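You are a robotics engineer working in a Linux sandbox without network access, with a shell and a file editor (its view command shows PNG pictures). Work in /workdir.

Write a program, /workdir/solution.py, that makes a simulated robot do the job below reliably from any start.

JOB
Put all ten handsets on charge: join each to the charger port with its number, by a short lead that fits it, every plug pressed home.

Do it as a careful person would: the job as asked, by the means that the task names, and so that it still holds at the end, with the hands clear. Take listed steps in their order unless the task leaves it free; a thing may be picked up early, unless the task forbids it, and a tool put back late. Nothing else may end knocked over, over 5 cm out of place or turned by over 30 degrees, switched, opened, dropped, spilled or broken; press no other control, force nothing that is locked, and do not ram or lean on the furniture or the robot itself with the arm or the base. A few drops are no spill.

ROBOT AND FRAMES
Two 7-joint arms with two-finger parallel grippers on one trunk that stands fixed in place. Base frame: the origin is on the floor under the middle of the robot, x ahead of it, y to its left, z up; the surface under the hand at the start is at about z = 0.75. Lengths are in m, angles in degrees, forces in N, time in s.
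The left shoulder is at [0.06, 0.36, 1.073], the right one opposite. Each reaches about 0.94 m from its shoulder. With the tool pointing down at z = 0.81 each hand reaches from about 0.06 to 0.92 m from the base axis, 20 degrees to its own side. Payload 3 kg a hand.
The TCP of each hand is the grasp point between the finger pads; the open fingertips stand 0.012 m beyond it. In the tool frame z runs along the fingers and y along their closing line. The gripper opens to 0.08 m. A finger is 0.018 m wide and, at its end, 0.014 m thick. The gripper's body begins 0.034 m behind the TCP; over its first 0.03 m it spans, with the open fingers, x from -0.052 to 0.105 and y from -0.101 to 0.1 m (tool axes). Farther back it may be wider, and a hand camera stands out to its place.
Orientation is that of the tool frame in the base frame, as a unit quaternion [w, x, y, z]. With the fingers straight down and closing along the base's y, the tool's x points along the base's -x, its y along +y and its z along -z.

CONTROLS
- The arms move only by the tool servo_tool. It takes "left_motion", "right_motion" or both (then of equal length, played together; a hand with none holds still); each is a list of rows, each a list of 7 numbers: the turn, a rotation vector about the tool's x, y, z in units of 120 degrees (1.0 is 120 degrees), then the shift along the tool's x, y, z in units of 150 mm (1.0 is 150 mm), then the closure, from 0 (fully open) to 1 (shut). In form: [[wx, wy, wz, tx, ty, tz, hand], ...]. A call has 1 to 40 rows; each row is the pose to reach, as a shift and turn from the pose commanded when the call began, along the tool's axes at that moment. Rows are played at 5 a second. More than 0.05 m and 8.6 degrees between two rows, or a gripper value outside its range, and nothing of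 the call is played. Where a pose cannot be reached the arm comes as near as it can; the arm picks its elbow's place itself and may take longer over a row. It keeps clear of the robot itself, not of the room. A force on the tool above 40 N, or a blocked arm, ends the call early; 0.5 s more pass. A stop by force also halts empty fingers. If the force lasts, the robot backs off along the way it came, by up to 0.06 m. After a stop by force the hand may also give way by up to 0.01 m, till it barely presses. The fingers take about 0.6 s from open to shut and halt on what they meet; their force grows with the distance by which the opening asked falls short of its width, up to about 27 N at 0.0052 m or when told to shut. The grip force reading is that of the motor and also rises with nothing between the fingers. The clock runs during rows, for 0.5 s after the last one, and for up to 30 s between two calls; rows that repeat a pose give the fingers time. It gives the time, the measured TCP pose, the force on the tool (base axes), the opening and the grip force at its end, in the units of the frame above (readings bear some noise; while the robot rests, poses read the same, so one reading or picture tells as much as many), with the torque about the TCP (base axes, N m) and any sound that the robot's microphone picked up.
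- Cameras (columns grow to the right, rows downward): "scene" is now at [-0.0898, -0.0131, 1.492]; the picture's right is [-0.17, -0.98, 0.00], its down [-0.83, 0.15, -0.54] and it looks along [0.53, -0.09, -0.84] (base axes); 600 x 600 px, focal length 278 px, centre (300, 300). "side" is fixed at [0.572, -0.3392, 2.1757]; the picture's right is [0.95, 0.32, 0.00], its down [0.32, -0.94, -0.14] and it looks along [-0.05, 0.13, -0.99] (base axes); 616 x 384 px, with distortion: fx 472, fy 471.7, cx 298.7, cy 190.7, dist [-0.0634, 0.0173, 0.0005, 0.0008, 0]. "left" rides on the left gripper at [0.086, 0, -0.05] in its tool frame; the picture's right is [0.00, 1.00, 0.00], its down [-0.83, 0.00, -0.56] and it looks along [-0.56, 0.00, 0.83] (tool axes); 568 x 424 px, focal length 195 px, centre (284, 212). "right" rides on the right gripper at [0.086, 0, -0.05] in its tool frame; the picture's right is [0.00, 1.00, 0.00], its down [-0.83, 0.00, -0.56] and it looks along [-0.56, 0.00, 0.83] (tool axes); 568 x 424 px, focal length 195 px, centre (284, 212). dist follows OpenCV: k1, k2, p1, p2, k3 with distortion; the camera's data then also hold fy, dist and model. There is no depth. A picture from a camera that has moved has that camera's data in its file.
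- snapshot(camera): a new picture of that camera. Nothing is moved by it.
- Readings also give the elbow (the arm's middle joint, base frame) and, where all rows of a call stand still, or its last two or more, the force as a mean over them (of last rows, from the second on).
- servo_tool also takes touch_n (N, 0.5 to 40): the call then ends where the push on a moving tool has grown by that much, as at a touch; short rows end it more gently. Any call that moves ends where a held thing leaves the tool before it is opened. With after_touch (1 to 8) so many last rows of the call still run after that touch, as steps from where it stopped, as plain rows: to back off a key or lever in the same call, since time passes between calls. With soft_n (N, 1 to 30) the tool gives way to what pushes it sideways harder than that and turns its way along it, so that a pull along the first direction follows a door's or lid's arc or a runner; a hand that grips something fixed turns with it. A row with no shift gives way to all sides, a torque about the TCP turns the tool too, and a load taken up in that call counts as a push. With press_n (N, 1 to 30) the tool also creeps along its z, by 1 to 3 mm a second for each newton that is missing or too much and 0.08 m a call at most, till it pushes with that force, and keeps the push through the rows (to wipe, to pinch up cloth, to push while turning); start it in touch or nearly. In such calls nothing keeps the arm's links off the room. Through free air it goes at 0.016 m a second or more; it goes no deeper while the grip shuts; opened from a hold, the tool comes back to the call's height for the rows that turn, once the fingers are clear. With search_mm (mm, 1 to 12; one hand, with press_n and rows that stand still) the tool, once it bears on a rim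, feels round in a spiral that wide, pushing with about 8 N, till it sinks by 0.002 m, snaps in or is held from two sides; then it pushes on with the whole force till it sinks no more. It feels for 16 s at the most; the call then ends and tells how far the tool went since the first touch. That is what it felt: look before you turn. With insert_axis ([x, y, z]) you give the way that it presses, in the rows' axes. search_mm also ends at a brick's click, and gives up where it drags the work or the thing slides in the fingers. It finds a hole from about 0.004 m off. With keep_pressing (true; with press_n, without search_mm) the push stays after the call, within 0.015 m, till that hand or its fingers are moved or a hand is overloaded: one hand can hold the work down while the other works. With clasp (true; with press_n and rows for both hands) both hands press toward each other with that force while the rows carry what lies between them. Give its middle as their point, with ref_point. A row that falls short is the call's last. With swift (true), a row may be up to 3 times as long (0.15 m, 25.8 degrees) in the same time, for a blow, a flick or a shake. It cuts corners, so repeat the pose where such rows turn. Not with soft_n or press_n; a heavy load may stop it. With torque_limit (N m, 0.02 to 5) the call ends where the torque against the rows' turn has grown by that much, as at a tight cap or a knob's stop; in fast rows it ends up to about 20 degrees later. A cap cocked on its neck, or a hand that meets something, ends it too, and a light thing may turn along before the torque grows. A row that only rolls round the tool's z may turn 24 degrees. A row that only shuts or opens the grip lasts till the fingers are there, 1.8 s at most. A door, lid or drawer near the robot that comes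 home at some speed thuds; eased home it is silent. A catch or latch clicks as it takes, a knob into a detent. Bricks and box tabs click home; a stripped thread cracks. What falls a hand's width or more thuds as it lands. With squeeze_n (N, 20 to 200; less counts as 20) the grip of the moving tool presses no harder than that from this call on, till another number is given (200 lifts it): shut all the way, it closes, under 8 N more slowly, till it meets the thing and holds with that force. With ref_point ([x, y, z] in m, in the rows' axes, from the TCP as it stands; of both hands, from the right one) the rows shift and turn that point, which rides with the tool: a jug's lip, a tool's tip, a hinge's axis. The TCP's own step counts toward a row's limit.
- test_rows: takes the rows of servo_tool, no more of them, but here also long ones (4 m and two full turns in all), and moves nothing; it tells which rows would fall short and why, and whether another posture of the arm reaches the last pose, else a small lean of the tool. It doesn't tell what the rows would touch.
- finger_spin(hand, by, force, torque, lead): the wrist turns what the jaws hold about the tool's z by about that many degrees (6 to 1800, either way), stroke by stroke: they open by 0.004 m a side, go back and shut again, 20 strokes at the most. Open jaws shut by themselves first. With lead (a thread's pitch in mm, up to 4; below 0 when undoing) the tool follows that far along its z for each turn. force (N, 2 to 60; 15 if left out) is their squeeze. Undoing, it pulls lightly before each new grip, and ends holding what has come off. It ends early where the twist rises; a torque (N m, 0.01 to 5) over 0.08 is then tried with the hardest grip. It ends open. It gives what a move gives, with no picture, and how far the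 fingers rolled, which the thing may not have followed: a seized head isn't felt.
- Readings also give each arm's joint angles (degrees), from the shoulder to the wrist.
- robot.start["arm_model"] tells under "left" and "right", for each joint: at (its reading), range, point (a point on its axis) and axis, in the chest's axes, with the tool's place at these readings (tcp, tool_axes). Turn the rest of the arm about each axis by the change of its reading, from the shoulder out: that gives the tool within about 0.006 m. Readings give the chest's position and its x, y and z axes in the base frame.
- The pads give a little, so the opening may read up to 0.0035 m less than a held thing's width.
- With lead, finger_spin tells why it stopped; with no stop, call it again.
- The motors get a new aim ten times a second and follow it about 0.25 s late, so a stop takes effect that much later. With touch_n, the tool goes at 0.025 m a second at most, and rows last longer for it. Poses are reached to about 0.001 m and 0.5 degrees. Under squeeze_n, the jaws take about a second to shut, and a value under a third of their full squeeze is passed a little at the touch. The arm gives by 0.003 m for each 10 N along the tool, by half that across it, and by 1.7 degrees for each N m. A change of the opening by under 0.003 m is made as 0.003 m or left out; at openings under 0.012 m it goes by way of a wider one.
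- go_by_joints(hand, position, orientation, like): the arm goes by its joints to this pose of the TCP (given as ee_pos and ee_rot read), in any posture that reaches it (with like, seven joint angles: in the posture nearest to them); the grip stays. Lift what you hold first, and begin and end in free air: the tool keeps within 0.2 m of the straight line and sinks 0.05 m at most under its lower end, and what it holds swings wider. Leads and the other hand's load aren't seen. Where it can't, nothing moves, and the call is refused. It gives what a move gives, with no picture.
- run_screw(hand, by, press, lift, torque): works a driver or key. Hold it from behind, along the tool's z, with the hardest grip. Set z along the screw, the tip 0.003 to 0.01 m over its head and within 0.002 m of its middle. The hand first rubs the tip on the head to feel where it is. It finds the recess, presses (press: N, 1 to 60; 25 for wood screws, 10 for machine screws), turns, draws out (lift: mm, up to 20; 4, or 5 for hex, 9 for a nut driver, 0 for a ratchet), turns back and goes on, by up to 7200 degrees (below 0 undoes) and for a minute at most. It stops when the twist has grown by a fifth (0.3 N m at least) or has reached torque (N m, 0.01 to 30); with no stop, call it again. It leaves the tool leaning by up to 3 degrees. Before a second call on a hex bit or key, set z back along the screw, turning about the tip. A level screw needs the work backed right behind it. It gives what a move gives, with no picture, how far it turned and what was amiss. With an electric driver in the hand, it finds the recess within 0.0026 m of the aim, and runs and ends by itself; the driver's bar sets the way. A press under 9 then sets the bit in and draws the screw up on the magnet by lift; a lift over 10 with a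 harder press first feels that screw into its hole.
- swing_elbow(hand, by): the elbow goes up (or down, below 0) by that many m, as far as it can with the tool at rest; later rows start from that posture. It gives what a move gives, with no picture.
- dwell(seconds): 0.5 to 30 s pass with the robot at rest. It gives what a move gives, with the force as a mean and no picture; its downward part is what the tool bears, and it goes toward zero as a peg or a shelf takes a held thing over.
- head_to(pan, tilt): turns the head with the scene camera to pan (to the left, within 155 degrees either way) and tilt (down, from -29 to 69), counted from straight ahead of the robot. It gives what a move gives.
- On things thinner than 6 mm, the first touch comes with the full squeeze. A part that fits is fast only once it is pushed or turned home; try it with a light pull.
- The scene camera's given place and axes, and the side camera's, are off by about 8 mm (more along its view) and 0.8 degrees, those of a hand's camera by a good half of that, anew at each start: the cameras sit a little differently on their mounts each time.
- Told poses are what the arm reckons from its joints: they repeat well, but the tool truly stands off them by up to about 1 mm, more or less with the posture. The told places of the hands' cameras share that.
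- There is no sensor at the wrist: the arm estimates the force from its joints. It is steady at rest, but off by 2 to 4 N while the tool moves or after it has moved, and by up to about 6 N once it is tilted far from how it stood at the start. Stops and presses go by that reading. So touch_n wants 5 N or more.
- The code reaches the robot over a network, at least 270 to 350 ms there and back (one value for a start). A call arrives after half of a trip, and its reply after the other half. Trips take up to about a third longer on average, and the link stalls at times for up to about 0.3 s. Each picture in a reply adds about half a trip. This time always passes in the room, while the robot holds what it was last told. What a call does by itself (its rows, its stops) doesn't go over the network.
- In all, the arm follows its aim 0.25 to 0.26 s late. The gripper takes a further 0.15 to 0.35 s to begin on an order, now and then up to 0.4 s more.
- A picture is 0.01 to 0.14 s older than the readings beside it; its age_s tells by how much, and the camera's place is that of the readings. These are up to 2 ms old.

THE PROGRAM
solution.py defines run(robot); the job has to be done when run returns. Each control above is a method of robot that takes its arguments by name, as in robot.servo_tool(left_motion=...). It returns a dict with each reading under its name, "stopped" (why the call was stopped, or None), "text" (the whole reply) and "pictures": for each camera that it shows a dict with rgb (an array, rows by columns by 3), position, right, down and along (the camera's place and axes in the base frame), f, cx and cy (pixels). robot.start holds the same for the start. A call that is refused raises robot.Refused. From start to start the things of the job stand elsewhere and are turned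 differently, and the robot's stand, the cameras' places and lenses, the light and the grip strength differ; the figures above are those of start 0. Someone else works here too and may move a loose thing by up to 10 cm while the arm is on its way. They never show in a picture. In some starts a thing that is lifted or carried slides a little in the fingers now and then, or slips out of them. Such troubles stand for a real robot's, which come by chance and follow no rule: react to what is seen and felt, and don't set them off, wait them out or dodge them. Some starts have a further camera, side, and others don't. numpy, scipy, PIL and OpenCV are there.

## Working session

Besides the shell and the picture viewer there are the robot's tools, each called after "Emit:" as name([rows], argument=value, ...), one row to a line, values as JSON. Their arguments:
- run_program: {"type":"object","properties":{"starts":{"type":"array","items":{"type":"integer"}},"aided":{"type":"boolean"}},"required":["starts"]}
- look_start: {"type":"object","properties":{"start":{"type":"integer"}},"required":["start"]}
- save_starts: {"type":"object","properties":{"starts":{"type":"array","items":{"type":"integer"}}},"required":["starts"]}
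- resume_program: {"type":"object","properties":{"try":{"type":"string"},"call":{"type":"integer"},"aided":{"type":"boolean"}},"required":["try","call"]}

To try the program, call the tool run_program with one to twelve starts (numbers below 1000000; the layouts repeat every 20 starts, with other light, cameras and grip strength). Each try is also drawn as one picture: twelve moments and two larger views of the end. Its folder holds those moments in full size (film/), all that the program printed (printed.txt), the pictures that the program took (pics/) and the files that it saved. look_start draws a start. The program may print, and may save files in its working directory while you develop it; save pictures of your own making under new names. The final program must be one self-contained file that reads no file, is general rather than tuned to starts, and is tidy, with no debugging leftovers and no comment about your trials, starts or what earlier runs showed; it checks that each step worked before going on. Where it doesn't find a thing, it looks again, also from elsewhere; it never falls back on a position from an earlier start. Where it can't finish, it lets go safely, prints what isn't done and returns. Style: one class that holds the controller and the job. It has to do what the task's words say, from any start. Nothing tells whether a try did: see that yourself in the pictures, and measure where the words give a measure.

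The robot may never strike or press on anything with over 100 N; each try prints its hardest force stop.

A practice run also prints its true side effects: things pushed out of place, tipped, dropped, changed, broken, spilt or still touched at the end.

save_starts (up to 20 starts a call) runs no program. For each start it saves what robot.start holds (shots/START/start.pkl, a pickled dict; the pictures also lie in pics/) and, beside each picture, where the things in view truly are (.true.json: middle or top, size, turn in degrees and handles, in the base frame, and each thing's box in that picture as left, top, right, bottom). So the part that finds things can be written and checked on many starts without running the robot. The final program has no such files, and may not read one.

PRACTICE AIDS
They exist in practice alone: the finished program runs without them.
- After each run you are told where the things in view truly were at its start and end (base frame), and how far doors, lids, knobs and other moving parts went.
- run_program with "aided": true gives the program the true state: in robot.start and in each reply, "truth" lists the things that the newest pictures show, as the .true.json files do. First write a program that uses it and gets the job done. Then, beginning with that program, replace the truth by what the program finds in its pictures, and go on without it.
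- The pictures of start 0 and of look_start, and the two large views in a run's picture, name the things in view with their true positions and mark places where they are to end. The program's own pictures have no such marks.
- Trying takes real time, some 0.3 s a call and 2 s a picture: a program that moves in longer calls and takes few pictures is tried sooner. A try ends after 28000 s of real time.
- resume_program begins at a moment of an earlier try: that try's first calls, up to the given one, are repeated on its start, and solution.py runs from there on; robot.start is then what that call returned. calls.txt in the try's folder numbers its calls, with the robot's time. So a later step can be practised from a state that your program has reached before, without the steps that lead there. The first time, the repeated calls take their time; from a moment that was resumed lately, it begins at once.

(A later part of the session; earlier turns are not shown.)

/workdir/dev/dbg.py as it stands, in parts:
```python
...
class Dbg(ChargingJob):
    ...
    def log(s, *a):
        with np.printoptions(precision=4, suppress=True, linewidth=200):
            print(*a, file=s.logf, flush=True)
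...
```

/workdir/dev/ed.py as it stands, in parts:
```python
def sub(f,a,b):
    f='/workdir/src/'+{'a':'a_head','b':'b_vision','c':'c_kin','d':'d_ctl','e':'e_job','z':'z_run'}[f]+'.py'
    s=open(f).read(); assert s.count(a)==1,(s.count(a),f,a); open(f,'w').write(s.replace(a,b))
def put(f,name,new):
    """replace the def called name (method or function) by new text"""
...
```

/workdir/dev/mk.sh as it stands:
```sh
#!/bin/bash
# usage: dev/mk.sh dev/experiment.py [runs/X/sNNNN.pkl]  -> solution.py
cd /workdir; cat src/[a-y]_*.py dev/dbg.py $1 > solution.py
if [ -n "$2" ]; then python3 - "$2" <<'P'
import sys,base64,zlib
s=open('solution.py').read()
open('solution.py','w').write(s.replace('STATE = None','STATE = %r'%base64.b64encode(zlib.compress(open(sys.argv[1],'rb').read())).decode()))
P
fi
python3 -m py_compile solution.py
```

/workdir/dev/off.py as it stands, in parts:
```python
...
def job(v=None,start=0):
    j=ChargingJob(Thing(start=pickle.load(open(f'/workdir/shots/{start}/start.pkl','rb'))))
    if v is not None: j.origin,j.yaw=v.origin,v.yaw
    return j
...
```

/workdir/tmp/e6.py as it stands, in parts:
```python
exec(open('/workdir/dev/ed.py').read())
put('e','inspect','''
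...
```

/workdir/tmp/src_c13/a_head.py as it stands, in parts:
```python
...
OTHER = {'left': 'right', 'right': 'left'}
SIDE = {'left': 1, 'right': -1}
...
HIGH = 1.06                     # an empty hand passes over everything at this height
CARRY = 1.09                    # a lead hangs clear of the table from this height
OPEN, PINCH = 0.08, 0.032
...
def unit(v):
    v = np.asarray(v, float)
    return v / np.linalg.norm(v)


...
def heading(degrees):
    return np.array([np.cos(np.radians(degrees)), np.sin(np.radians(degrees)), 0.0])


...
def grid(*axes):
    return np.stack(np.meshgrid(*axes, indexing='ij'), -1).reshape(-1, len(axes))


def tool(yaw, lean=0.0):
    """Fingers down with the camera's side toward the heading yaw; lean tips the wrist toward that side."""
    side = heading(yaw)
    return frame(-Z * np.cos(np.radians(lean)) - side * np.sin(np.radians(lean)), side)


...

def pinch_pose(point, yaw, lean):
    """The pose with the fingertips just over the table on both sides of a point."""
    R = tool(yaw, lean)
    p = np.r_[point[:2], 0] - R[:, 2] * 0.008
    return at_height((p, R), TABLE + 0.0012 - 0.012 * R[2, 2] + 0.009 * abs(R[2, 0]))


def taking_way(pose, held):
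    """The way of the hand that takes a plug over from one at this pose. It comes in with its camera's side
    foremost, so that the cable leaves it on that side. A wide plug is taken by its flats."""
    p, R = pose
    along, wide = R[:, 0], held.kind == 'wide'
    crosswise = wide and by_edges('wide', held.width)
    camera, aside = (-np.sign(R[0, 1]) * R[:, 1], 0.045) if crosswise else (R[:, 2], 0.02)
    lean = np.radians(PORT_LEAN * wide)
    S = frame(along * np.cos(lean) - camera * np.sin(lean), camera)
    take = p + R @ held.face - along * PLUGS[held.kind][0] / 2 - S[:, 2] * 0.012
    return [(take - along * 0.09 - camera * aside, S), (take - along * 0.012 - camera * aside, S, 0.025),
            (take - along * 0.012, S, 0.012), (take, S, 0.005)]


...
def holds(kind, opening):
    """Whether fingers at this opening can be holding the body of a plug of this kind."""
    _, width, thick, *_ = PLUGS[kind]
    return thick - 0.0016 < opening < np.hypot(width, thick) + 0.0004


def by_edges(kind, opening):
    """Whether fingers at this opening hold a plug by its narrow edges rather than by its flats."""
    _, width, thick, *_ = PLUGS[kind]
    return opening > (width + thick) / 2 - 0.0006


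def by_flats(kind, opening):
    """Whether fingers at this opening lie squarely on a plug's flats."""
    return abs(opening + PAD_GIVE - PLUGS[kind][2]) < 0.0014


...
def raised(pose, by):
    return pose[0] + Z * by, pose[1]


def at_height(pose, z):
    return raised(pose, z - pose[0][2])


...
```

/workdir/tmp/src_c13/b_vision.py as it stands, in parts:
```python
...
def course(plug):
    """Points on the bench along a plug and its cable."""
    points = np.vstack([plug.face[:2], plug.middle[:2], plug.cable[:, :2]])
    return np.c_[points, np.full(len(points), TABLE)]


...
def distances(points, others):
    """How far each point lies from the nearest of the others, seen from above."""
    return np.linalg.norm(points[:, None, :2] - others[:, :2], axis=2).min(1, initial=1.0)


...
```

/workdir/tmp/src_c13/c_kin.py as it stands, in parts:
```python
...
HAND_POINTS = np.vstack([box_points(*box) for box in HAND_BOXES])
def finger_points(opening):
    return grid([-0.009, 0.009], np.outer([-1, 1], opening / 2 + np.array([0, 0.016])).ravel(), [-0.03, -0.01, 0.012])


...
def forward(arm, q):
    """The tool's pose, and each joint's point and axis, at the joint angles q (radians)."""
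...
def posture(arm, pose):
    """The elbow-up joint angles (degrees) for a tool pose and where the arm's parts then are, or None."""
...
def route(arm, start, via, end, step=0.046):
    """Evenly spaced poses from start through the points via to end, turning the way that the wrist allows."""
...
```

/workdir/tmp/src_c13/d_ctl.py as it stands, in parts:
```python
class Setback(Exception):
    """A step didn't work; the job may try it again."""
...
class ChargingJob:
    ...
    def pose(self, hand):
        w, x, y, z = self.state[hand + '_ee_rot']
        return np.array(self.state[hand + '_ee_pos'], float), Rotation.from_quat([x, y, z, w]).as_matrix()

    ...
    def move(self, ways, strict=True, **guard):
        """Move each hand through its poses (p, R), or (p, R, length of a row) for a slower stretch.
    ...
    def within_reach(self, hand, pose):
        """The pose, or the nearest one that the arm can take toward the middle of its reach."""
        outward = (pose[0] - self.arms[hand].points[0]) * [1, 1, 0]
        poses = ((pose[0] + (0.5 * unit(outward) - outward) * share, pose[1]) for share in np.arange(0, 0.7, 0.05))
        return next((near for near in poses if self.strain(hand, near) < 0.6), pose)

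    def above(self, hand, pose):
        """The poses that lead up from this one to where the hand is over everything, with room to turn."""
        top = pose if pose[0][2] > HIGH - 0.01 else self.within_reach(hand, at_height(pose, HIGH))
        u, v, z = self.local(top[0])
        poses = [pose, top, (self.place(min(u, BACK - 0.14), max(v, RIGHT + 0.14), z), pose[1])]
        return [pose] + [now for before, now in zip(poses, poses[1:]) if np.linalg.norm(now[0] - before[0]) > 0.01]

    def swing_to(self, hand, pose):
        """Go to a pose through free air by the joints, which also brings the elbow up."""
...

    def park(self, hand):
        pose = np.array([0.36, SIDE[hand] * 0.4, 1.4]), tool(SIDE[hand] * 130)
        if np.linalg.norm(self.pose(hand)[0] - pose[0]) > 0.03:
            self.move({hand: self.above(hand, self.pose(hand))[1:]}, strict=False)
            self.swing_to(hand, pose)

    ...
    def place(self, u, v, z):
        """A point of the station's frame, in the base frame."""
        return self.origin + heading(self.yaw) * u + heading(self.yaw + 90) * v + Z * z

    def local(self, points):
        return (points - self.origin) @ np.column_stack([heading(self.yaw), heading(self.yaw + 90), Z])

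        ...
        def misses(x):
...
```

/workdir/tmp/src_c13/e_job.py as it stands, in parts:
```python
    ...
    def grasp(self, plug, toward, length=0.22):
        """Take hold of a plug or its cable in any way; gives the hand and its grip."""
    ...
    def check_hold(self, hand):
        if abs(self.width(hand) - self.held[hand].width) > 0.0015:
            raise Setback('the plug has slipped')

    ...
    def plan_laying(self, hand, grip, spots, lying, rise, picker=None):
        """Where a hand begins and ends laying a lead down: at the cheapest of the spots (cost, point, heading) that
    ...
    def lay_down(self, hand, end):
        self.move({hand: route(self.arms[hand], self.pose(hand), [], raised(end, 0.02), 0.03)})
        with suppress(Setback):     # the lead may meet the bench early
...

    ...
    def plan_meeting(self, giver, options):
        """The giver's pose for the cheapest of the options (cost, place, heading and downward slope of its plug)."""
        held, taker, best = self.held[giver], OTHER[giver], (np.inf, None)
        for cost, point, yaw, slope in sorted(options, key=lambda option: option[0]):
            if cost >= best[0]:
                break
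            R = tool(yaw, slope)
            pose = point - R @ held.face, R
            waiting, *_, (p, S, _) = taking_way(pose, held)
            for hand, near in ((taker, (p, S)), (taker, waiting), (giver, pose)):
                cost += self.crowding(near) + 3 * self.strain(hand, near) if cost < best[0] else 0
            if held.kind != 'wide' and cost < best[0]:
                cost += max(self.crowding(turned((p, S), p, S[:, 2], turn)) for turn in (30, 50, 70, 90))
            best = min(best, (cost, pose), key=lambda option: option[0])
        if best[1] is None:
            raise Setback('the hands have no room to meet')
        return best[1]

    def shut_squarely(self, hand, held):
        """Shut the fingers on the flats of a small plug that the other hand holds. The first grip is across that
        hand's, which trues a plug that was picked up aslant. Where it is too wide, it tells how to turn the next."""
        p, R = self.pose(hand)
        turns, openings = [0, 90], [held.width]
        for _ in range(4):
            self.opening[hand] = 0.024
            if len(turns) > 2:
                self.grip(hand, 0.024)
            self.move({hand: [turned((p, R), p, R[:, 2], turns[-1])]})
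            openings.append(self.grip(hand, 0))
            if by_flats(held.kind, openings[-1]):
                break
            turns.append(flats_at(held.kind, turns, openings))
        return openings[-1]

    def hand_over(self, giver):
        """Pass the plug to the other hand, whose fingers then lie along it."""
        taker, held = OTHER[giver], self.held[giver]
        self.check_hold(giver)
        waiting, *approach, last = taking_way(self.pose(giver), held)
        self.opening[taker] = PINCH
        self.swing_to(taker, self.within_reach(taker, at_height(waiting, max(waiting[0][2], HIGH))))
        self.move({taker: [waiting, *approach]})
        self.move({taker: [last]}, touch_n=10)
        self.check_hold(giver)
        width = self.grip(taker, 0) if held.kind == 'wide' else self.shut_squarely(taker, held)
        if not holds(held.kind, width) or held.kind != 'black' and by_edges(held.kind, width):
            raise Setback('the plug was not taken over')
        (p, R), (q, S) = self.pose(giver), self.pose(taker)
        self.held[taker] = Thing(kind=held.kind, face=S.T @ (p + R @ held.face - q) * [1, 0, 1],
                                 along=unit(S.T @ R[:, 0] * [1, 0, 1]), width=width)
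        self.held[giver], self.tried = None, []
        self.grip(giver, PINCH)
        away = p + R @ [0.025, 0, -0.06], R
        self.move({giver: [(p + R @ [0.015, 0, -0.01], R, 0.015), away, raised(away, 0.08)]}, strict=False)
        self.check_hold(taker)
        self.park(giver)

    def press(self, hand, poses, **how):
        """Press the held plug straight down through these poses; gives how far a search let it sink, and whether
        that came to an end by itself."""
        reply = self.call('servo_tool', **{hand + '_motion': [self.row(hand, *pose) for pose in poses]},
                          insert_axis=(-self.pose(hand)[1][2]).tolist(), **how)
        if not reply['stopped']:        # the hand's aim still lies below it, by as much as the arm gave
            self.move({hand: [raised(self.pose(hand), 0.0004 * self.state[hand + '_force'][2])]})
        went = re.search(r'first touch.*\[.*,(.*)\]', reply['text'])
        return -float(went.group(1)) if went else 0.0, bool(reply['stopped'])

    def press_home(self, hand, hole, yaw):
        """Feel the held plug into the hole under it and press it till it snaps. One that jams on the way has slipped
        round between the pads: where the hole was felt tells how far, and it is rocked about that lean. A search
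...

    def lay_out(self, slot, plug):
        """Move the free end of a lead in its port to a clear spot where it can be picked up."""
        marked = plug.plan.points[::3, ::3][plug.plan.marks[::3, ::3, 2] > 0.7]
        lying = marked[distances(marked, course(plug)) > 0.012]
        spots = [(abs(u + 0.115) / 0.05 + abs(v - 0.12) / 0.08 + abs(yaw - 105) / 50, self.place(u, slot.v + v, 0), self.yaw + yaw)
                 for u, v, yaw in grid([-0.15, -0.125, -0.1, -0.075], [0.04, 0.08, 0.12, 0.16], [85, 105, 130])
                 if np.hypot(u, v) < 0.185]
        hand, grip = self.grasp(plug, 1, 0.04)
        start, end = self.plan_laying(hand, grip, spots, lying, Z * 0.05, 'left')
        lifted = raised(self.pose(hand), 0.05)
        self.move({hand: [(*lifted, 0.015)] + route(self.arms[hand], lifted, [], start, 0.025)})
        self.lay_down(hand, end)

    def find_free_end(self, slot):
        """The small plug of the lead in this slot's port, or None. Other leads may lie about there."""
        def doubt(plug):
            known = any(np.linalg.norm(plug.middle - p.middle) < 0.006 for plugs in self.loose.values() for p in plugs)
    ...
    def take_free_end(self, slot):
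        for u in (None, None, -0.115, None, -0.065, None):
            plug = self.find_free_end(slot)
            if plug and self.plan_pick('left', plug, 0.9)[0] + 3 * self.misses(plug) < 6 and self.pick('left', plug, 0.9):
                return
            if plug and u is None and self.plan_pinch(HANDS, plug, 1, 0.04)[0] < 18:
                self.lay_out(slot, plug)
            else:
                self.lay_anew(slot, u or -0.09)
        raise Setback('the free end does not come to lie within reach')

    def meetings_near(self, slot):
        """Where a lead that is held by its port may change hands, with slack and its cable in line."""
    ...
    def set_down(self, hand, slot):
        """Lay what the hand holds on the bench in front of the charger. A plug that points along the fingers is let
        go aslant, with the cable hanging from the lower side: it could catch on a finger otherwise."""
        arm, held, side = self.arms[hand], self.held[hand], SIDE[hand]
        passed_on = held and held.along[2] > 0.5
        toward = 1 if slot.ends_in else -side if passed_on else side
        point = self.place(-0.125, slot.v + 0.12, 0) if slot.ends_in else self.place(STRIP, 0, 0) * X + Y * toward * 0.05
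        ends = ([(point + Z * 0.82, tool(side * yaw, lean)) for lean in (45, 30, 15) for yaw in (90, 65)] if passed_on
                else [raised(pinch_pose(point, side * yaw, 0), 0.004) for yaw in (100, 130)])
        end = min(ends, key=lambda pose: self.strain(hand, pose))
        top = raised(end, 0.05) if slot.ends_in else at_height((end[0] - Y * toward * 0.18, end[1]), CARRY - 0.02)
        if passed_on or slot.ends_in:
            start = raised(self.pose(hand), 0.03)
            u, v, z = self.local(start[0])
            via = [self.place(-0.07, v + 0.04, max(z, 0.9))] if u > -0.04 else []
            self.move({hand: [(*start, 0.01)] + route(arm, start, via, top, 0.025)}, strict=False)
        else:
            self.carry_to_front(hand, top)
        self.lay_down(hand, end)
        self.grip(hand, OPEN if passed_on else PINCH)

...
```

View /workdir/tmp/m.png

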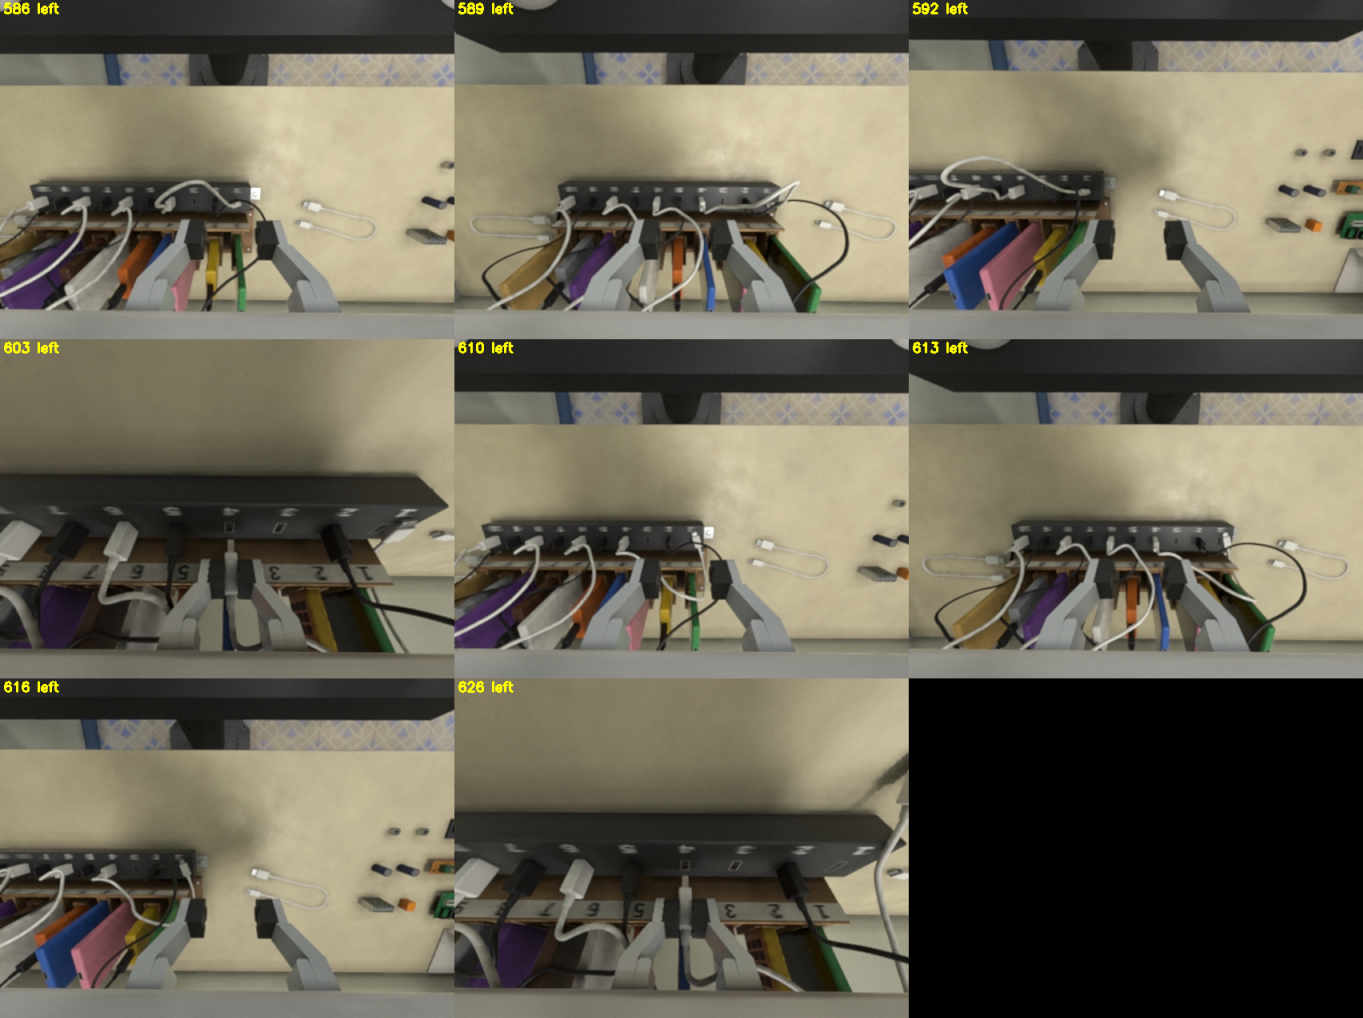

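```bash
cd /workdir; cat > tmp/sw1.py <<'P'
exec(open('/workdir/dev/off.py').read())
import re
from scipy.spatial import cKDTree
j=job()
def st(l):
    m=re.search(r'p=(\[[^\]]*\]) w=([\d.]+) F=(\[[^\]]*\]) q=(\[[^\]]*\])',l); return np.array(eval(m.group(1))),np.array(eval(m.group(4)),float)
def pts(arm,q,op):
    p,R,P,A=forward(arm,np.radians(q))
    return p+np.vstack([HAND_POINTS,finger_points(op)])@R.T,p,R
parkq=posture(j.arms['left'],(np.array([0.36,0.4,1.4]),tool(130))).angles
res=[]
for d in ('037_start54','037_start55','037_start56','037_start58'):
    L=open(f'runs/{d}/log.txt').read().split('\n')
    for i,l in enumerate(L):
        if l.startswith('>> hand_over [left]'):
            k=i+1; seq=[]
            while k<len(L) and L[k].startswith('#'): seq.append(L[k]); k+=1
            li=[n for n,s in enumerate(seq) if 'left_=' in s]
            if len(li)<2: continue
            pr,qr=st(seq[li[0]-1]); p0,q0=st(seq[li[0]]); pl,ql=st(seq[li[1]])
            if p0[2]>1.0: continue
            out=[]
            for shift in (0,0.04):
                T=pts(j.arms['right'],qr,0.007)[0]-Y*shift; tr=cKDTree(T)
                c=[];zm=[]
                for s in np.linspace(0,1,21):
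                    G,p,R=pts(j.arms['left'],ql+(parkq-ql)*s,0.032); c.append(tr.query(G)[0].min()); zm.append(G[:,2].min())
                out+= [round(c[0],3),round(min(c),3)]
            print(d[-2:],seq[li[1]].split()[0],p0,pl,ql.astype(int),out,round(zm[0],3),round(min(zm),3))
P
python3 tmp/sw1.py
```

```text
54 #119 [ 0.3373 -0.2079  0.946 ] [ 0.3068 -0.1557  1.0501] [163  12 -89 137  74  -2 -56] [np.float64(0.024), np.float64(0.009), np.float64(0.058), np.float64(0.033)] 1.001 0.999
54 #173 [ 0.3358 -0.2473  0.9449] [ 0.293  -0.2044  1.049 ] [150  18 -85 136 -24   1  50] [np.float64(0.023), np.float64(0.007), np.float64(0.052), np.float64(0.031)] 0.998 0.997
54 #250 [ 0.3051 -0.1025  0.8817] [ 0.2594 -0.0563  0.9696] [ -38   76   94  164 -144   76   96] [np.float64(0.006), np.float64(0.006), np.float64(0.027), np.float64(0.027)] 0.896 0.749
54 #303 [ 0.3689 -0.1686  0.9427] [ 0.3533 -0.1052  1.0309] [  73   -5  -14  138  130   18 -141] [np.float64(0.01), np.float64(0.009), np.float64(0.041), np.float64(0.038)] 0.954 0.954
54 #378 [ 0.3405 -0.0265  0.882 ] [0.3242 0.0363 0.9707] [  59  -19  -12  162  129   28 -151] [np.float64(0.014), np.float64(0.007), np.float64(0.04), np.float64(0.025)] 0.894 0.894
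54 #557 [ 0.3393 -0.0267  0.8821] [0.3229 0.0359 0.9702] [  84  -23  -38  160  134   21 -162] [np.float64(0.053), np.float64(0.05), np.float64(0.091), np.float64(0.084)] 0.896 0.896
54 #648 [ 0.3702 -0.0922  0.9441] [ 0.3529 -0.0284  1.0305] [  45  -16    8  150  122   24 -134] [np.float64(0.005), np.float64(0.002), np.float64(0.035), np.float64(0.033)] 0.96 0.96
54 #727 [ 0.3686 -0.0919  0.9437] [ 0.3521 -0.0295  1.0317] [  62  -16   -8  150  123   20 -138] [np.float64(0.005), np.float64(0.005), np.float64(0.043), np.float64(0.04)] 0.955 0.955
55 #102 [ 0.3378 -0.2079  0.9455] [ 0.3079 -0.1568  1.0497] [161  12 -87 136  77  -2 -59] [np.float64(0.02), np.float64(0.005), np.float64(0.055), np.float64(0.028)] 1.001 1.0
55 #163 [ 0.3369 -0.2474  0.9459] [ 0.2945 -0.2049  1.0505] [150  18 -85 136 -24   2  50] [np.float64(0.024), np.float64(0.007), np.float64(0.052), np.float64(0.025)] 0.996 0.995
55 #237 [ 0.3063 -0.1034  0.8832] [ 0.26   -0.0572  0.9714] [ -38   77   94  164 -144   76   95] [np.float64(0.005), np.float64(0.005), np.float64(0.031), np.float64(0.031)] 0.898 0.747
55 #297 [ 0.3697 -0.1689  0.9433] [ 0.3534 -0.1064  1.0315] [  74   -4  -14  137  131   16 -141] [np.float64(0.013), np.float64(0.011), np.float64(0.044), np.float64(0.038)] 0.952 0.952
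55 #381 [ 0.3394 -0.0246  0.8836] [0.3226 0.0377 0.971 ] [  76  -22  -30  161  131   23 -157] [np.float64(0.009), np.float64(0.005), np.float64(0.04), np.float64(0.03)] 0.898 0.898
55 #451 [ 0.3701 -0.0931  0.9435] [ 0.3531 -0.0308  1.0317] [  49  -15    4  150  122   23 -134] [np.float64(0.007), np.float64(0.007), np.float64(0.041), np.float64(0.037)] 0.953 0.953
55 #524 [0.3415 0.0565 0.8833] [0.3404 0.1175 0.9879] [ -15  -41   44  166   86   66 -120] [np.float64(0.025), np.float64(0.014), np.float64(0.063), np.float64(0.051)] 0.938 0.938
55 #647 [ 0.3192 -0.0182  0.8804] [0.2874 0.0489 0.9721] [  59  -26   -8  168  135   26 -155] [np.float64(0.007), np.float64(0.005), np.float64(0.045), np.float64(0.033)] 0.893 0.893
55 #705 [0.3093 0.0209 0.9159] [0.2934 0.0795 1.0213] [ 15 -50  37 172  91  43 -94] [np.float64(0.027), np.float64(0.021), np.float64(0.065), np.float64(0.051)] 0.972 0.972
55 #739 [0.3094 0.0187 0.9135] [0.2944 0.0769 1.0188] [ 14 -50  39 172  93  43 -94] [np.float64(0.069), np.float64(0.063), np.float64(0.107), np.float64(0.096)] 0.968 0.968
55 #1029 [0.3716 0.128  0.9133] [0.3714 0.1927 1.002 ] [ -34  -33   37  164   81   83 -137] [np.float64(0.01), np.float64(0.006), np.float64(0.036), np.float64(0.03)] 0.929 0.929
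56 #105 [ 0.3396 -0.2109  0.9432] [ 0.3104 -0.1584  1.0479] [160   8 -86 138  66  -4 -51] [np.float64(0.067), np.float64(0.049), np.float64(0.1), np.float64(0.082)] 0.997 0.997
56 #159 [ 0.3362 -0.2484  0.9456] [ 0.2932 -0.2045  1.0481] [149  18 -85 135 -29   1  55] [np.float64(0.019), np.float64(0.002), np.float64(0.047), np.float64(0.029)] 1.0 1.0
56 #233 [ 0.3051 -0.1033  0.8821] [ 0.2597 -0.0576  0.9709] [ -38   75   94  164 -144   75   97] [np.float64(0.008), np.float64(0.008), np.float64(0.027), np.float64(0.027)] 0.895 0.751
56 #292 [ 0.3701 -0.1692  0.9434] [ 0.3528 -0.1069  1.0313] [  72   -4  -13  137  132   17 -142] [np.float64(0.012), np.float64(0.003), np.float64(0.038), np.float64(0.035)] 0.952 0.952
56 #363 [ 0.3405 -0.0273  0.8817] [0.324  0.0352 0.9696] [  58  -19  -11  162  129   28 -150] [np.float64(0.016), np.float64(0.006), np.float64(0.042), np.float64(0.028)] 0.894 0.894
56 #454 [ 0.3691 -0.0935  0.9425] [ 0.3525 -0.0305  1.0316] [  55  -15   -1  150  122   22 -136] [np.float64(0.009), np.float64(0.003), np.float64(0.033), np.float64(0.03)] 0.952 0.952
56 #524 [0.342  0.0555 0.8838] [0.3424 0.0828 0.8865] [-61  42  73 168 -33 -10 -52] [np.float64(0.022), np.float64(0.022), np.float64(0.054), np.float64(0.054)] 0.837 0.792
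56 #558 [0.3426 0.0565 0.8842] [0.342  0.1175 0.9891] [ -10  -38   39  166   84   62 -120] [np.float64(0.07), np.float64(0.07), np.float64(0.109), np.float64(0.105)] 0.939 0.939
56 #647 [ 0.3101 -0.0167  0.8833] [0.2923 0.0457 0.9719] [  73  -26  -24  165  137   22 -160] [np.float64(0.007), np.float64(0.007), np.float64(0.039), np.float64(0.028)] 0.897 0.897
56 #731 [0.3091 0.0202 0.9157] [0.3012 0.0574 0.927 ] [-53  50 102 174  42 -33 -85] [np.float64(0.028), np.float64(0.018), np.float64(0.058), np.float64(0.054)] 0.878 0.83
56 #984 [0.3721 0.1276 0.9125] [0.372  0.1912 1.001 ] [ -36  -33   38  164   82   84 -138] [np.float64(0.012), np.float64(0.009), np.float64(0.04), np.float64(0.034)] 0.928 0.928
58 #103 [ 0.3345 -0.2606  0.9449] [ 0.2916 -0.2178  1.0488] [144  17 -79 133 -30   3  56] [np.float64(0.021), np.float64(0.005), np.float64(0.049), np.float64(0.03)] 0.997 0.997
58 #157 [ 0.3354 -0.2977  0.9454] [ 0.2926 -0.255   1.0498] [131  20 -65 126 -27   5  55] [np.float64(0.027), np.float64(0.012), np.float64(0.054), np.float64(0.036)] 0.996 0.996
58 #233 [ 0.3346 -0.153   0.9134] [ 0.2894 -0.1079  1.0016] [ -31   69   97  153 -137   70   97] [np.float64(0.015), np.float64(0.014), np.float64(0.036), np.float64(0.036)] 0.926 0.8
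58 #308 [ 0.3377 -0.2206  0.9455] [ 0.3073 -0.1683  1.0499] [156   8 -82 138  54  -5 -39] [np.float64(0.019), np.float64(0.005), np.float64(0.053), np.float64(0.039)] 1.003 1.003
58 #383 [ 0.3045 -0.0784  0.8825] [ 0.2587 -0.0321  0.9712] [ -44   75   95  168 -144   74   96] [np.float64(0.008), np.float64(0.008), np.float64(0.031), np.float64(0.031)] 0.894 0.746
58 #461 [ 0.3682 -0.143   0.9427] [ 0.3525 -0.0796  1.0311] [  71   -8  -14  141  129   18 -141] [np.float64(0.011), np.float64(0.006), np.float64(0.041), np.float64(0.036)] 0.956 0.956
58 #549 [0.3696 0.0393 0.9131] [0.3534 0.1021 1.0011] [  58  -32  -23  167  104   25 -136] [np.float64(0.003), np.float64(0.003), np.float64(0.04), np.float64(0.038)] 0.927 0.927
58 #623 [ 0.3691 -0.0679  0.9428] [ 0.3522 -0.0068  1.0308] [  53  -19   -2  153  119   23 -134] [np.float64(0.01), np.float64(0.007), np.float64(0.035), np.float64(0.029)] 0.959 0.959
58 #697 [ 0.3694 -0.0309  0.9434] [0.353  0.0338 1.0307] [  44  -25    2  159  113   28 -130] [np.float64(0.003), np.float64(0.001), np.float64(0.037), np.float64(0.035)] 0.96 0.96
58 #806 [0.34   0.0777 0.8839] [0.3396 0.1425 0.9716] [-107   45  124  173   59   23 -124] [np.float64(0.011), np.float64(0.011), np.float64(0.035), np.float64(0.035)] 0.895 0.849
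```

```bash
cd /workdir; sed -n '/^#515 /,/^#528 /p' runs/037_start56/log.txt | cut -c1-330; echo; sed -n '/^#722 /,/^#735 /p' runs/037_start56/log.txt | cut -c1-330
```

```text
#515 t=1171.5 r=1181 servo touch=14 left_=7 | p=[0.256, 0.0228, 0.7631] w=0.0204 F=[-0.1, -0.7, 0.5] q=[52, 20, 4, 155, -17, 6, 100] 
#516 t=1173.0 r=1181 servo left_=1 | p=[0.2559, 0.0228, 0.7631] w=0.0120 F=[-0.1, -0.6, 0.6] q=[52, 20, 4, 155, -17, 6, 100] 
<< pick True [<held black face [-0.0015  0.      0.0067] w 0.0120> None]
#517 t=1178.8 r=1187 servo left_=20 | p=[0.3421, 0.0557, 0.8842] w=0.0120 F=[1.4, 0.7, -1.2] q=[-47, 38, 62, 162, -56, -14, -27] 
>> hand_over [left]
#518 t=1181.9 r=1190 go_by hand=right | p=[0.3422, -0.0159, 1.0599] w=0.0323 F=[2.0, 1.4, 4.8] q=[56, -27, -10, 156, 61, 29, -93] 
#519 t=1184.4 r=1192 servo right=8 | p=[0.3429, 0.024, 0.9059] w=0.0323 F=[-1.2, 4.2, 5.5] q=[65, 2, -13, 148, 106, 27, -137] 
#520 t=1185.9 r=1193 servo touch=10 right=3 | p=[0.3429, 0.0328, 0.897] w=0.0323 F=[-1.5, 1.6, 3.6] q=[65, 4, -13, 146, 107, 28, -137] 
#521 t=1189.0 r=1196 servo right=11 | p=[0.3423, 0.0328, 0.897] w=0.0241 F=[0.8, 3.1, 1.9] q=[62, 4, -9, 146, 108, 28, -48] 
#522 t=1190.7 r=1198 servo right=1 | p=[0.3424, 0.0324, 0.8967] w=0.0075 F=[-0.2, 2.8, 2.1] q=[62, 4, -9, 146, 107, 27, -47] 
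#523 t=1192.2 r=1200 servo left_=1 | p=[0.342, 0.0555, 0.8838] w=0.0323 F=[1.3, 1.0, -1.0] q=[-47, 37, 62, 162, -56, -15, -27] 
#524 t=1194.4 r=1203 servo left_=6 | p=[0.3424, 0.0828, 0.8865] w=0.0323 F=[2.5, 1.7, -0.9] q=[-61, 42, 73, 168, -33, -10, -52] STOP  4 (left hand): the arm was blocked (arm near the robot's body)
#525 t=1196.1 r=1206 servo left_=4 | p=[0.3428, 0.0818, 0.9914] w=0.0323 F=[2.4, 1.4, -1.1] q=[-87, 51, 105, 168, -34, 14, -39] STOP  4 (right hand): the force on the tool passed its limit at 40 N (the readings are from after the stop) (hand on the other arm)
!!! SETBACK in hand_over stopped in row 4 (right hand): the force on the tool passed its limit at 40 N (the readings are from after the stop) (hand on the other arm); the commanded pose is now the measured one
> recover [<slot 2>]
#526 t=1197.1 r=1207 servo left_=1 | p=[0.3421, 0.081, 0.9916] w=0.0323 F=[1.9, 0.2, -0.7] q=[-87, 51, 105, 168, -34, 14, -40] 
#527 t=1199.0 r=1210 servo left_=5 | p=[0.3422, 0.1428, 1.057] w=0.0323 F=[1.6, -0.1, -1.5] q=[-104, 70, 118, 169, -31, 38, -41] 
#528 t=1204.3 r=1217 go_by hand=left | p=[0.3597, 0.3994, 1.4007] w=0.0323 F=[-0.3, -1.3, 0.1] q=[-5, -34, -1, 101, -1, 113, -56] 

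#722 t=1646.3 r=1621 servo touch=14 left_=7 | p=[0.298, 0.0944, 0.7634] w=0.0213 F=[0.4, -1.5, -0.3] q=[42, 17, 3, 161, -14, 2, -23] 
#723 t=1647.8 r=1622 servo left_=1 | p=[0.298, 0.0945, 0.7634] w=0.0112 F=[0.4, -1.4, -0.3] q=[42, 17, 3, 161, -14, 2, -23] 
<< pick True [<held white face [-0.0017  0.      0.0099] w 0.0112> None]
#724 t=1653.8 r=1629 servo left_=9 | p=[0.3095, 0.0206, 0.9162] w=0.0112 F=[1.8, 0.4, -2.0] q=[-41, 39, 90, 170, 22, -33, -64] 
>> hand_over [left]
#725 t=1656.5 r=1631 go_by hand=right | p=[0.3284, -0.0506, 1.0596] w=0.0323 F=[1.3, 2.6, 5.2] q=[45, -30, -8, 157, 55, 47, -104] 
#726 t=1659.0 r=1633 servo right=8 | p=[0.3184, -0.0114, 0.935] w=0.0323 F=[0.8, 3.8, 1.4] q=[54, -8, -7, 155, 82, 36, -130] 
#727 t=1660.5 r=1634 servo touch=10 right=3 | p=[0.3155, -0.0025, 0.9261] w=0.0323 F=[1.1, 1.7, 1.9] q=[54, -6, -7, 154, 85, 36, -132] 
#728 t=1663.6 r=1638 servo right=11 | p=[0.3155, -0.0026, 0.9257] w=0.0241 F=[-0.2, 2.6, 2.4] q=[52, -6, -5, 154, 85, 36, -42] 
#729 t=1665.5 r=1640 servo right=1 | p=[0.3153, -0.0026, 0.926] w=0.0060 F=[-0.1, 3.0, 3.1] q=[52, -6, -5, 154, 85, 36, -42] 
#730 t=1667.0 r=1642 servo left_=1 | p=[0.3091, 0.0202, 0.9157] w=0.0323 F=[1.6, 0.0, -2.1] q=[-41, 40, 89, 170, 22, -33, -64] 
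#731 t=1668.8 r=1645 servo left_=6 | p=[0.3012, 0.0574, 0.927] w=0.0323 F=[0.9, 1.1, -1.4] q=[-53, 50, 102, 174, 42, -33, -85]  left hand out of reach, approached as far as the arm can: row 4 (row 4: joint 4, 6 at its end (1 is at the shoulder); short by 0.026 m and 0.0 degrees)
#732 t=1670.6 r=1647 servo left_=4 | p=[0.295, 0.0754, 1.0114] w=0.0323 F=[1.9, -0.1, -2.5] q=[-107, 40, 163, 174, 69, 4, -88]  left hand out of reach, approached as far as the arm can: row 4 (row 4: joint 3, 4 at its end (1 is at the shoulder); short by 0.009 m and 0.0 degrees)
#733 t=1672.0 r=1649 servo left_=2 | p=[0.3213, 0.0432, 1.0423] w=0.0323 F=[1.6, 0.2, -1.8] q=[-110, 34, 165, 167, 60, 8, -79] STOP  2 (left hand): the force on the tool passed its limit at 40 N (the readings are from after the stop) (hand on the other arm)
!!! SETBACK in hand_over stopped in row 2 (left hand): the force on the tool passed its limit at 40 N (the readings are from after the stop) (hand on the other arm); the commanded pose is now the measured one
> recover [<slot 3>]
#734 t=1673.2 r=1650 servo left_=1 | p=[0.3212, 0.0431, 1.0422] w=0.0323 F=[1.5, 0.7, -1.2] q=[-110, 34, 165, 167, 60, 8, -79] 
#735 t=1675.0 r=1652 servo left_=5 | p=[0.3057, 0.1051, 1.105] w=0.0323 F=[1.8, -1.0, -1.9] q=[-125, 59, 164, 174, 22, 26, -50] 
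```

```bash
cd /workdir; cat > tmp/e14.py <<'P'
exec(open('/workdir/dev/ed.py').read())
sub('a','''    return [(take - along * 0.09 - camera * aside, S), (take - along * 0.012 - camera * aside, S, 0.025),
            (take - along * 0.012, S, 0.012), (take, S, 0.005)]
''','''    return [(take - along * behind - camera * off, S, row) for behind, off, row in
            ((0.09, 0.045, 0.045), (0.05, 0.045, 0.025), (0.012, aside, 0.025), (0.012, 0, 0.012), (0, 0, 0.005))]
''')
sub('a','''def pinch_pose(point''','''def parking_pose(hand):
    return np.array([0.36, SIDE[hand] * 0.4, 1.4]), tool(SIDE[hand] * 130)


def pinch_pose(point''')
put('d','park','''    def park(self, hand):
        if np.linalg.norm(self.pose(hand)[0] - parking_pose(hand)[0]) > 0.03:
            self.move({hand: self.above(hand, self.pose(hand))[1:]}, strict=False)
            self.swing_to(hand, parking_pose(hand))
''')
sub('e','''            waiting, *_, (p, S, _) = taking_way(pose, held)
            for hand, near in ((taker, (p, S)), (taker, waiting), (giver, pose)):
''','''            (waiting, S, _), *_, (p, _, _) = taking_way(pose, held)
            for hand, near in ((taker, (p, S)), (taker, (waiting, S)), (giver, pose)):
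''')
sub('e','''            self.opening[hand] = 0.024
            if len(turns) > 2:
                self.grip(hand, 0.024)
''','''            if len(turns) > 2:
                self.grip(hand, PINCH)
''')
sub('e','''            if by_flats(held.kind, openings[-1]):
                break
''','''            if by_flats(held.kind, openings[-1]) or not holds(held.kind, openings[-1]):
                break
''')
put('e','hand_over','''    def hand_over(self, giver):
        """Pass the plug to the other hand, whose fingers then lie along it."""
        taker, held = OTHER[giver], self.held[giver]
        self.check_hold(giver)
        way = taking_way(self.pose(giver), held)
        self.opening[taker] = PINCH
        self.swing_to(taker, self.within_reach(taker, at_height(way[0], max(way[0][0][2], HIGH))))
        self.move({taker: way[:-1]})
        self.move({taker: way[-1:]}, touch_n=10)
        self.check_hold(giver)
        width = self.grip(taker, 0) if held.kind == 'wide' else self.shut_squarely(taker, held)
        if not holds(held.kind, width) or held.kind != 'black' and by_edges(held.kind, width):
            self.grip(taker, PINCH)
            self.move({taker: way[::-1]}, strict=False)
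            raise Setback('the plug was not taken over')
        (p, R), (q, S) = self.pose(giver), self.pose(taker)
        self.held[taker] = Thing(kind=held.kind, face=S.T @ (p + R @ held.face - q) * [1, 0, 1],
                                 along=unit(S.T @ R[:, 0] * [1, 0, 1]), width=width)
        self.held[giver], self.tried = None, []
        self.part_hands(giver, taker)

    def part_hands(self, giver, taker):
        """Take the giver away from the plug. Rolled round a small plug, the taker's body hangs over it, so the taker
        gives way: the farther, the less the giver could."""
        (p, R), (q, S) = self.pose(giver), self.pose(taker)
        self.grip(giver, PINCH)
        away = p + R @ [0.025, 0, -0.06], R
        self.move({giver: [(p + R @ [0.015, 0, -0.01], R, 0.015), away]}, strict=False)
        if self.held[taker].kind != 'wide':
            room = 0.05 + np.linalg.norm(self.pose(giver)[0] - away[0])
            self.move({taker: [(q - heading(self.yaw + 90) * room, S, 0.025)]}, strict=False)
        self.move({giver: [at_height(away, max(away[0][2] + 0.08, HIGH))]}, strict=False)
        self.swing_to(giver, parking_pose(giver))
        self.check_hold(taker)
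''')
put('e','lay_out','''    def lay_out(self, slot, plug):
        """Move the free end of a lead in its port to a clear spot where it can be picked up. Drawn nearly taut,
        the cable loses its kinks."""
        marked = plug.plan.points[::3, ::3][plug.plan.marks[::3, ::3, 2] > 0.7]
        lying = marked[distances(marked, course(plug)) > 0.012]
        hand, grip = self.grasp(plug, 1, 0.04)
        reach = 0.225 - np.linalg.norm((grip.pose[0] - plug.middle)[:2])
        spots = [(abs(u + 0.115) / 0.05 + (reach - np.hypot(u, v)) / 0.06 + abs(yaw - 105) / 50,
                  self.place(u, slot.v + v, 0), self.yaw + yaw)
                 for u, v, yaw in grid([-0.15, -0.125, -0.1, -0.075], [0.04, 0.08, 0.12, 0.15, 0.18], [85, 105, 130])
                 if np.hypot(u, v) < reach]
        start, end = self.plan_laying(hand, grip, spots, lying, Z * 0.05, 'left')
        lifted = raised(self.pose(hand), 0.05)
        self.move({hand: [(*lifted, 0.015)] + route(self.arms[hand], lifted, [], start, 0.025)})
        self.lay_down(hand, end)
''')
sub('e','''            if plug and u is None and self.plan_pinch''','''            if plug and u is None and self.misses(plug) < 2 and self.plan_pinch''')
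sub('e','''self.place(-0.125, slot.v + 0.12, 0) if slot.ends_in''','''self.place(-0.125, min(slot.v + 0.17, 0.25), 0) if slot.ends_in''')
P
python3 tmp/e14.py; cat dev/k4.py; grep -n "def at_height" -A3 src/a_head.py; grep -n "def raised" -A3 src/a_head.py; ls runs/037_start54/s06*
```

```text
STATE = None
def run(robot):
    j = Dbg(robot)
    import base64, zlib
    vars(j).update(pickle.loads(zlib.decompress(base64.b64decode(STATE))))
    slot = next(s for s in j.order() if s.ends_in == 1)
    w = j.width('left'); j.opening['left'] = 0
    j.held['left'] = Thing(kind='white', face=np.array([-0.0018, 0, 0.0139 - (0.0065 + 2.4 * max(0, w - 0.011)) / 2]), along=X, width=w)
    plain = j.shut_squarely
    def test(hand, kind):
        p, R = j.pose(hand); j.peek('left')
        w = plain(hand, kind)
        print('taker', w, 'giver', j.width('left'), 'turn %.0f' % np.degrees(Rotation.from_matrix(R.T @ j.pose(hand)[1]).as_rotvec()[2]))
        j.peek('left', 'right', 'scene')
        return w
    j.shut_squarely = test
    j.take_free_end = lambda slot: None
    move = j.move
    def skip(*a, **k): j.move = move

    try:
        j.plug_in_small(slot)
        print(dict(j.heard)); j.peek('right', 'scene')
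    except Exception:
        traceback.print_exc(limit=-2)
213:def at_height(pose, z):
214-    return raised(pose, z - pose[0][2])
215-
216-
209:def raised(pose, by):
210-    return pose[0] + Z * by, pose[1]
211-
212-
runs/037_start54/s0622.pkl
runs/037_start54/s0625.pkl
runs/037_start54/s0630.pkl
runs/037_start54/s0651.pkl
runs/037_start54/s0669.pkl
runs/037_start54/s0685.pkl
runs/037_start54/s0687.pkl
```

```bash
cd /workdir; cp -r src tmp/src_c14; dev/mk.sh dev/j6.py; python3 - <<'P'
exec(open('/workdir/dev/off.py').read())
import pickle
j=job(); vars(j).update(pickle.load(open('runs/037_start54/s0630.pkl','rb')))
j.held['left']=Thing(kind='white',face=np.array([-0.0018,0,0.01]),along=X,width=0.0112)
t=time.time()
for s in j.slots:
    p,R=j.plan_meeting('left',j.meetings_near(s)); print(s.number,j.local(p)-[0,s.v,0],R[:,2])
j.held['right']=Thing(kind='wide',face=np.array([-0.0018,0,0.01]),along=X,width=0.0152)
side=-1
options = [(abs(u + 0.1) / 0.03 + abs(y) / 0.05, j.place(u, 0, CARRY - 0.03) * [1, 0, 1] + Y * side * y,side * 90, 45) for u, y in grid([-0.125, -0.1, -0.075], [0.06, 0.03, 0, -0.03])]
print(j.plan_meeting('right',options)[0],time.time()-t)
P
```

```text
1 [-0.09    0.0783  0.8858] [ 0.0002 -0.7071 -0.7071]
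2 [-0.09    0.0783  0.8858] [ 0.0002 -0.7071 -0.7071]
3 [-0.09    0.1083  0.8858] [ 0.0002 -0.7071 -0.7071]
4 [-0.09    0.1096  0.8834] [ 0.0002 -0.866  -0.5   ]
5 [-0.0925  0.1092  0.8834] [ 0.2243 -0.8365 -0.5   ]
6 [-0.0625  0.0792  0.9434] [ 0.2243 -0.8365 -0.5   ]
7 [-0.0622  0.1081  0.9458] [ 0.1832 -0.683  -0.7071]
8 [-0.0622  0.1081  0.9458] [ 0.1832 -0.683  -0.7071]
9 [-0.0942  0.0772  0.9458] [ 0.3537 -0.6123 -0.7071]
10 [-0.0959  0.0759  0.9458] [ 0.5001 -0.4999 -0.7071]
[ 0.3568 -0.0383  1.0658] 14.269200086593628
```

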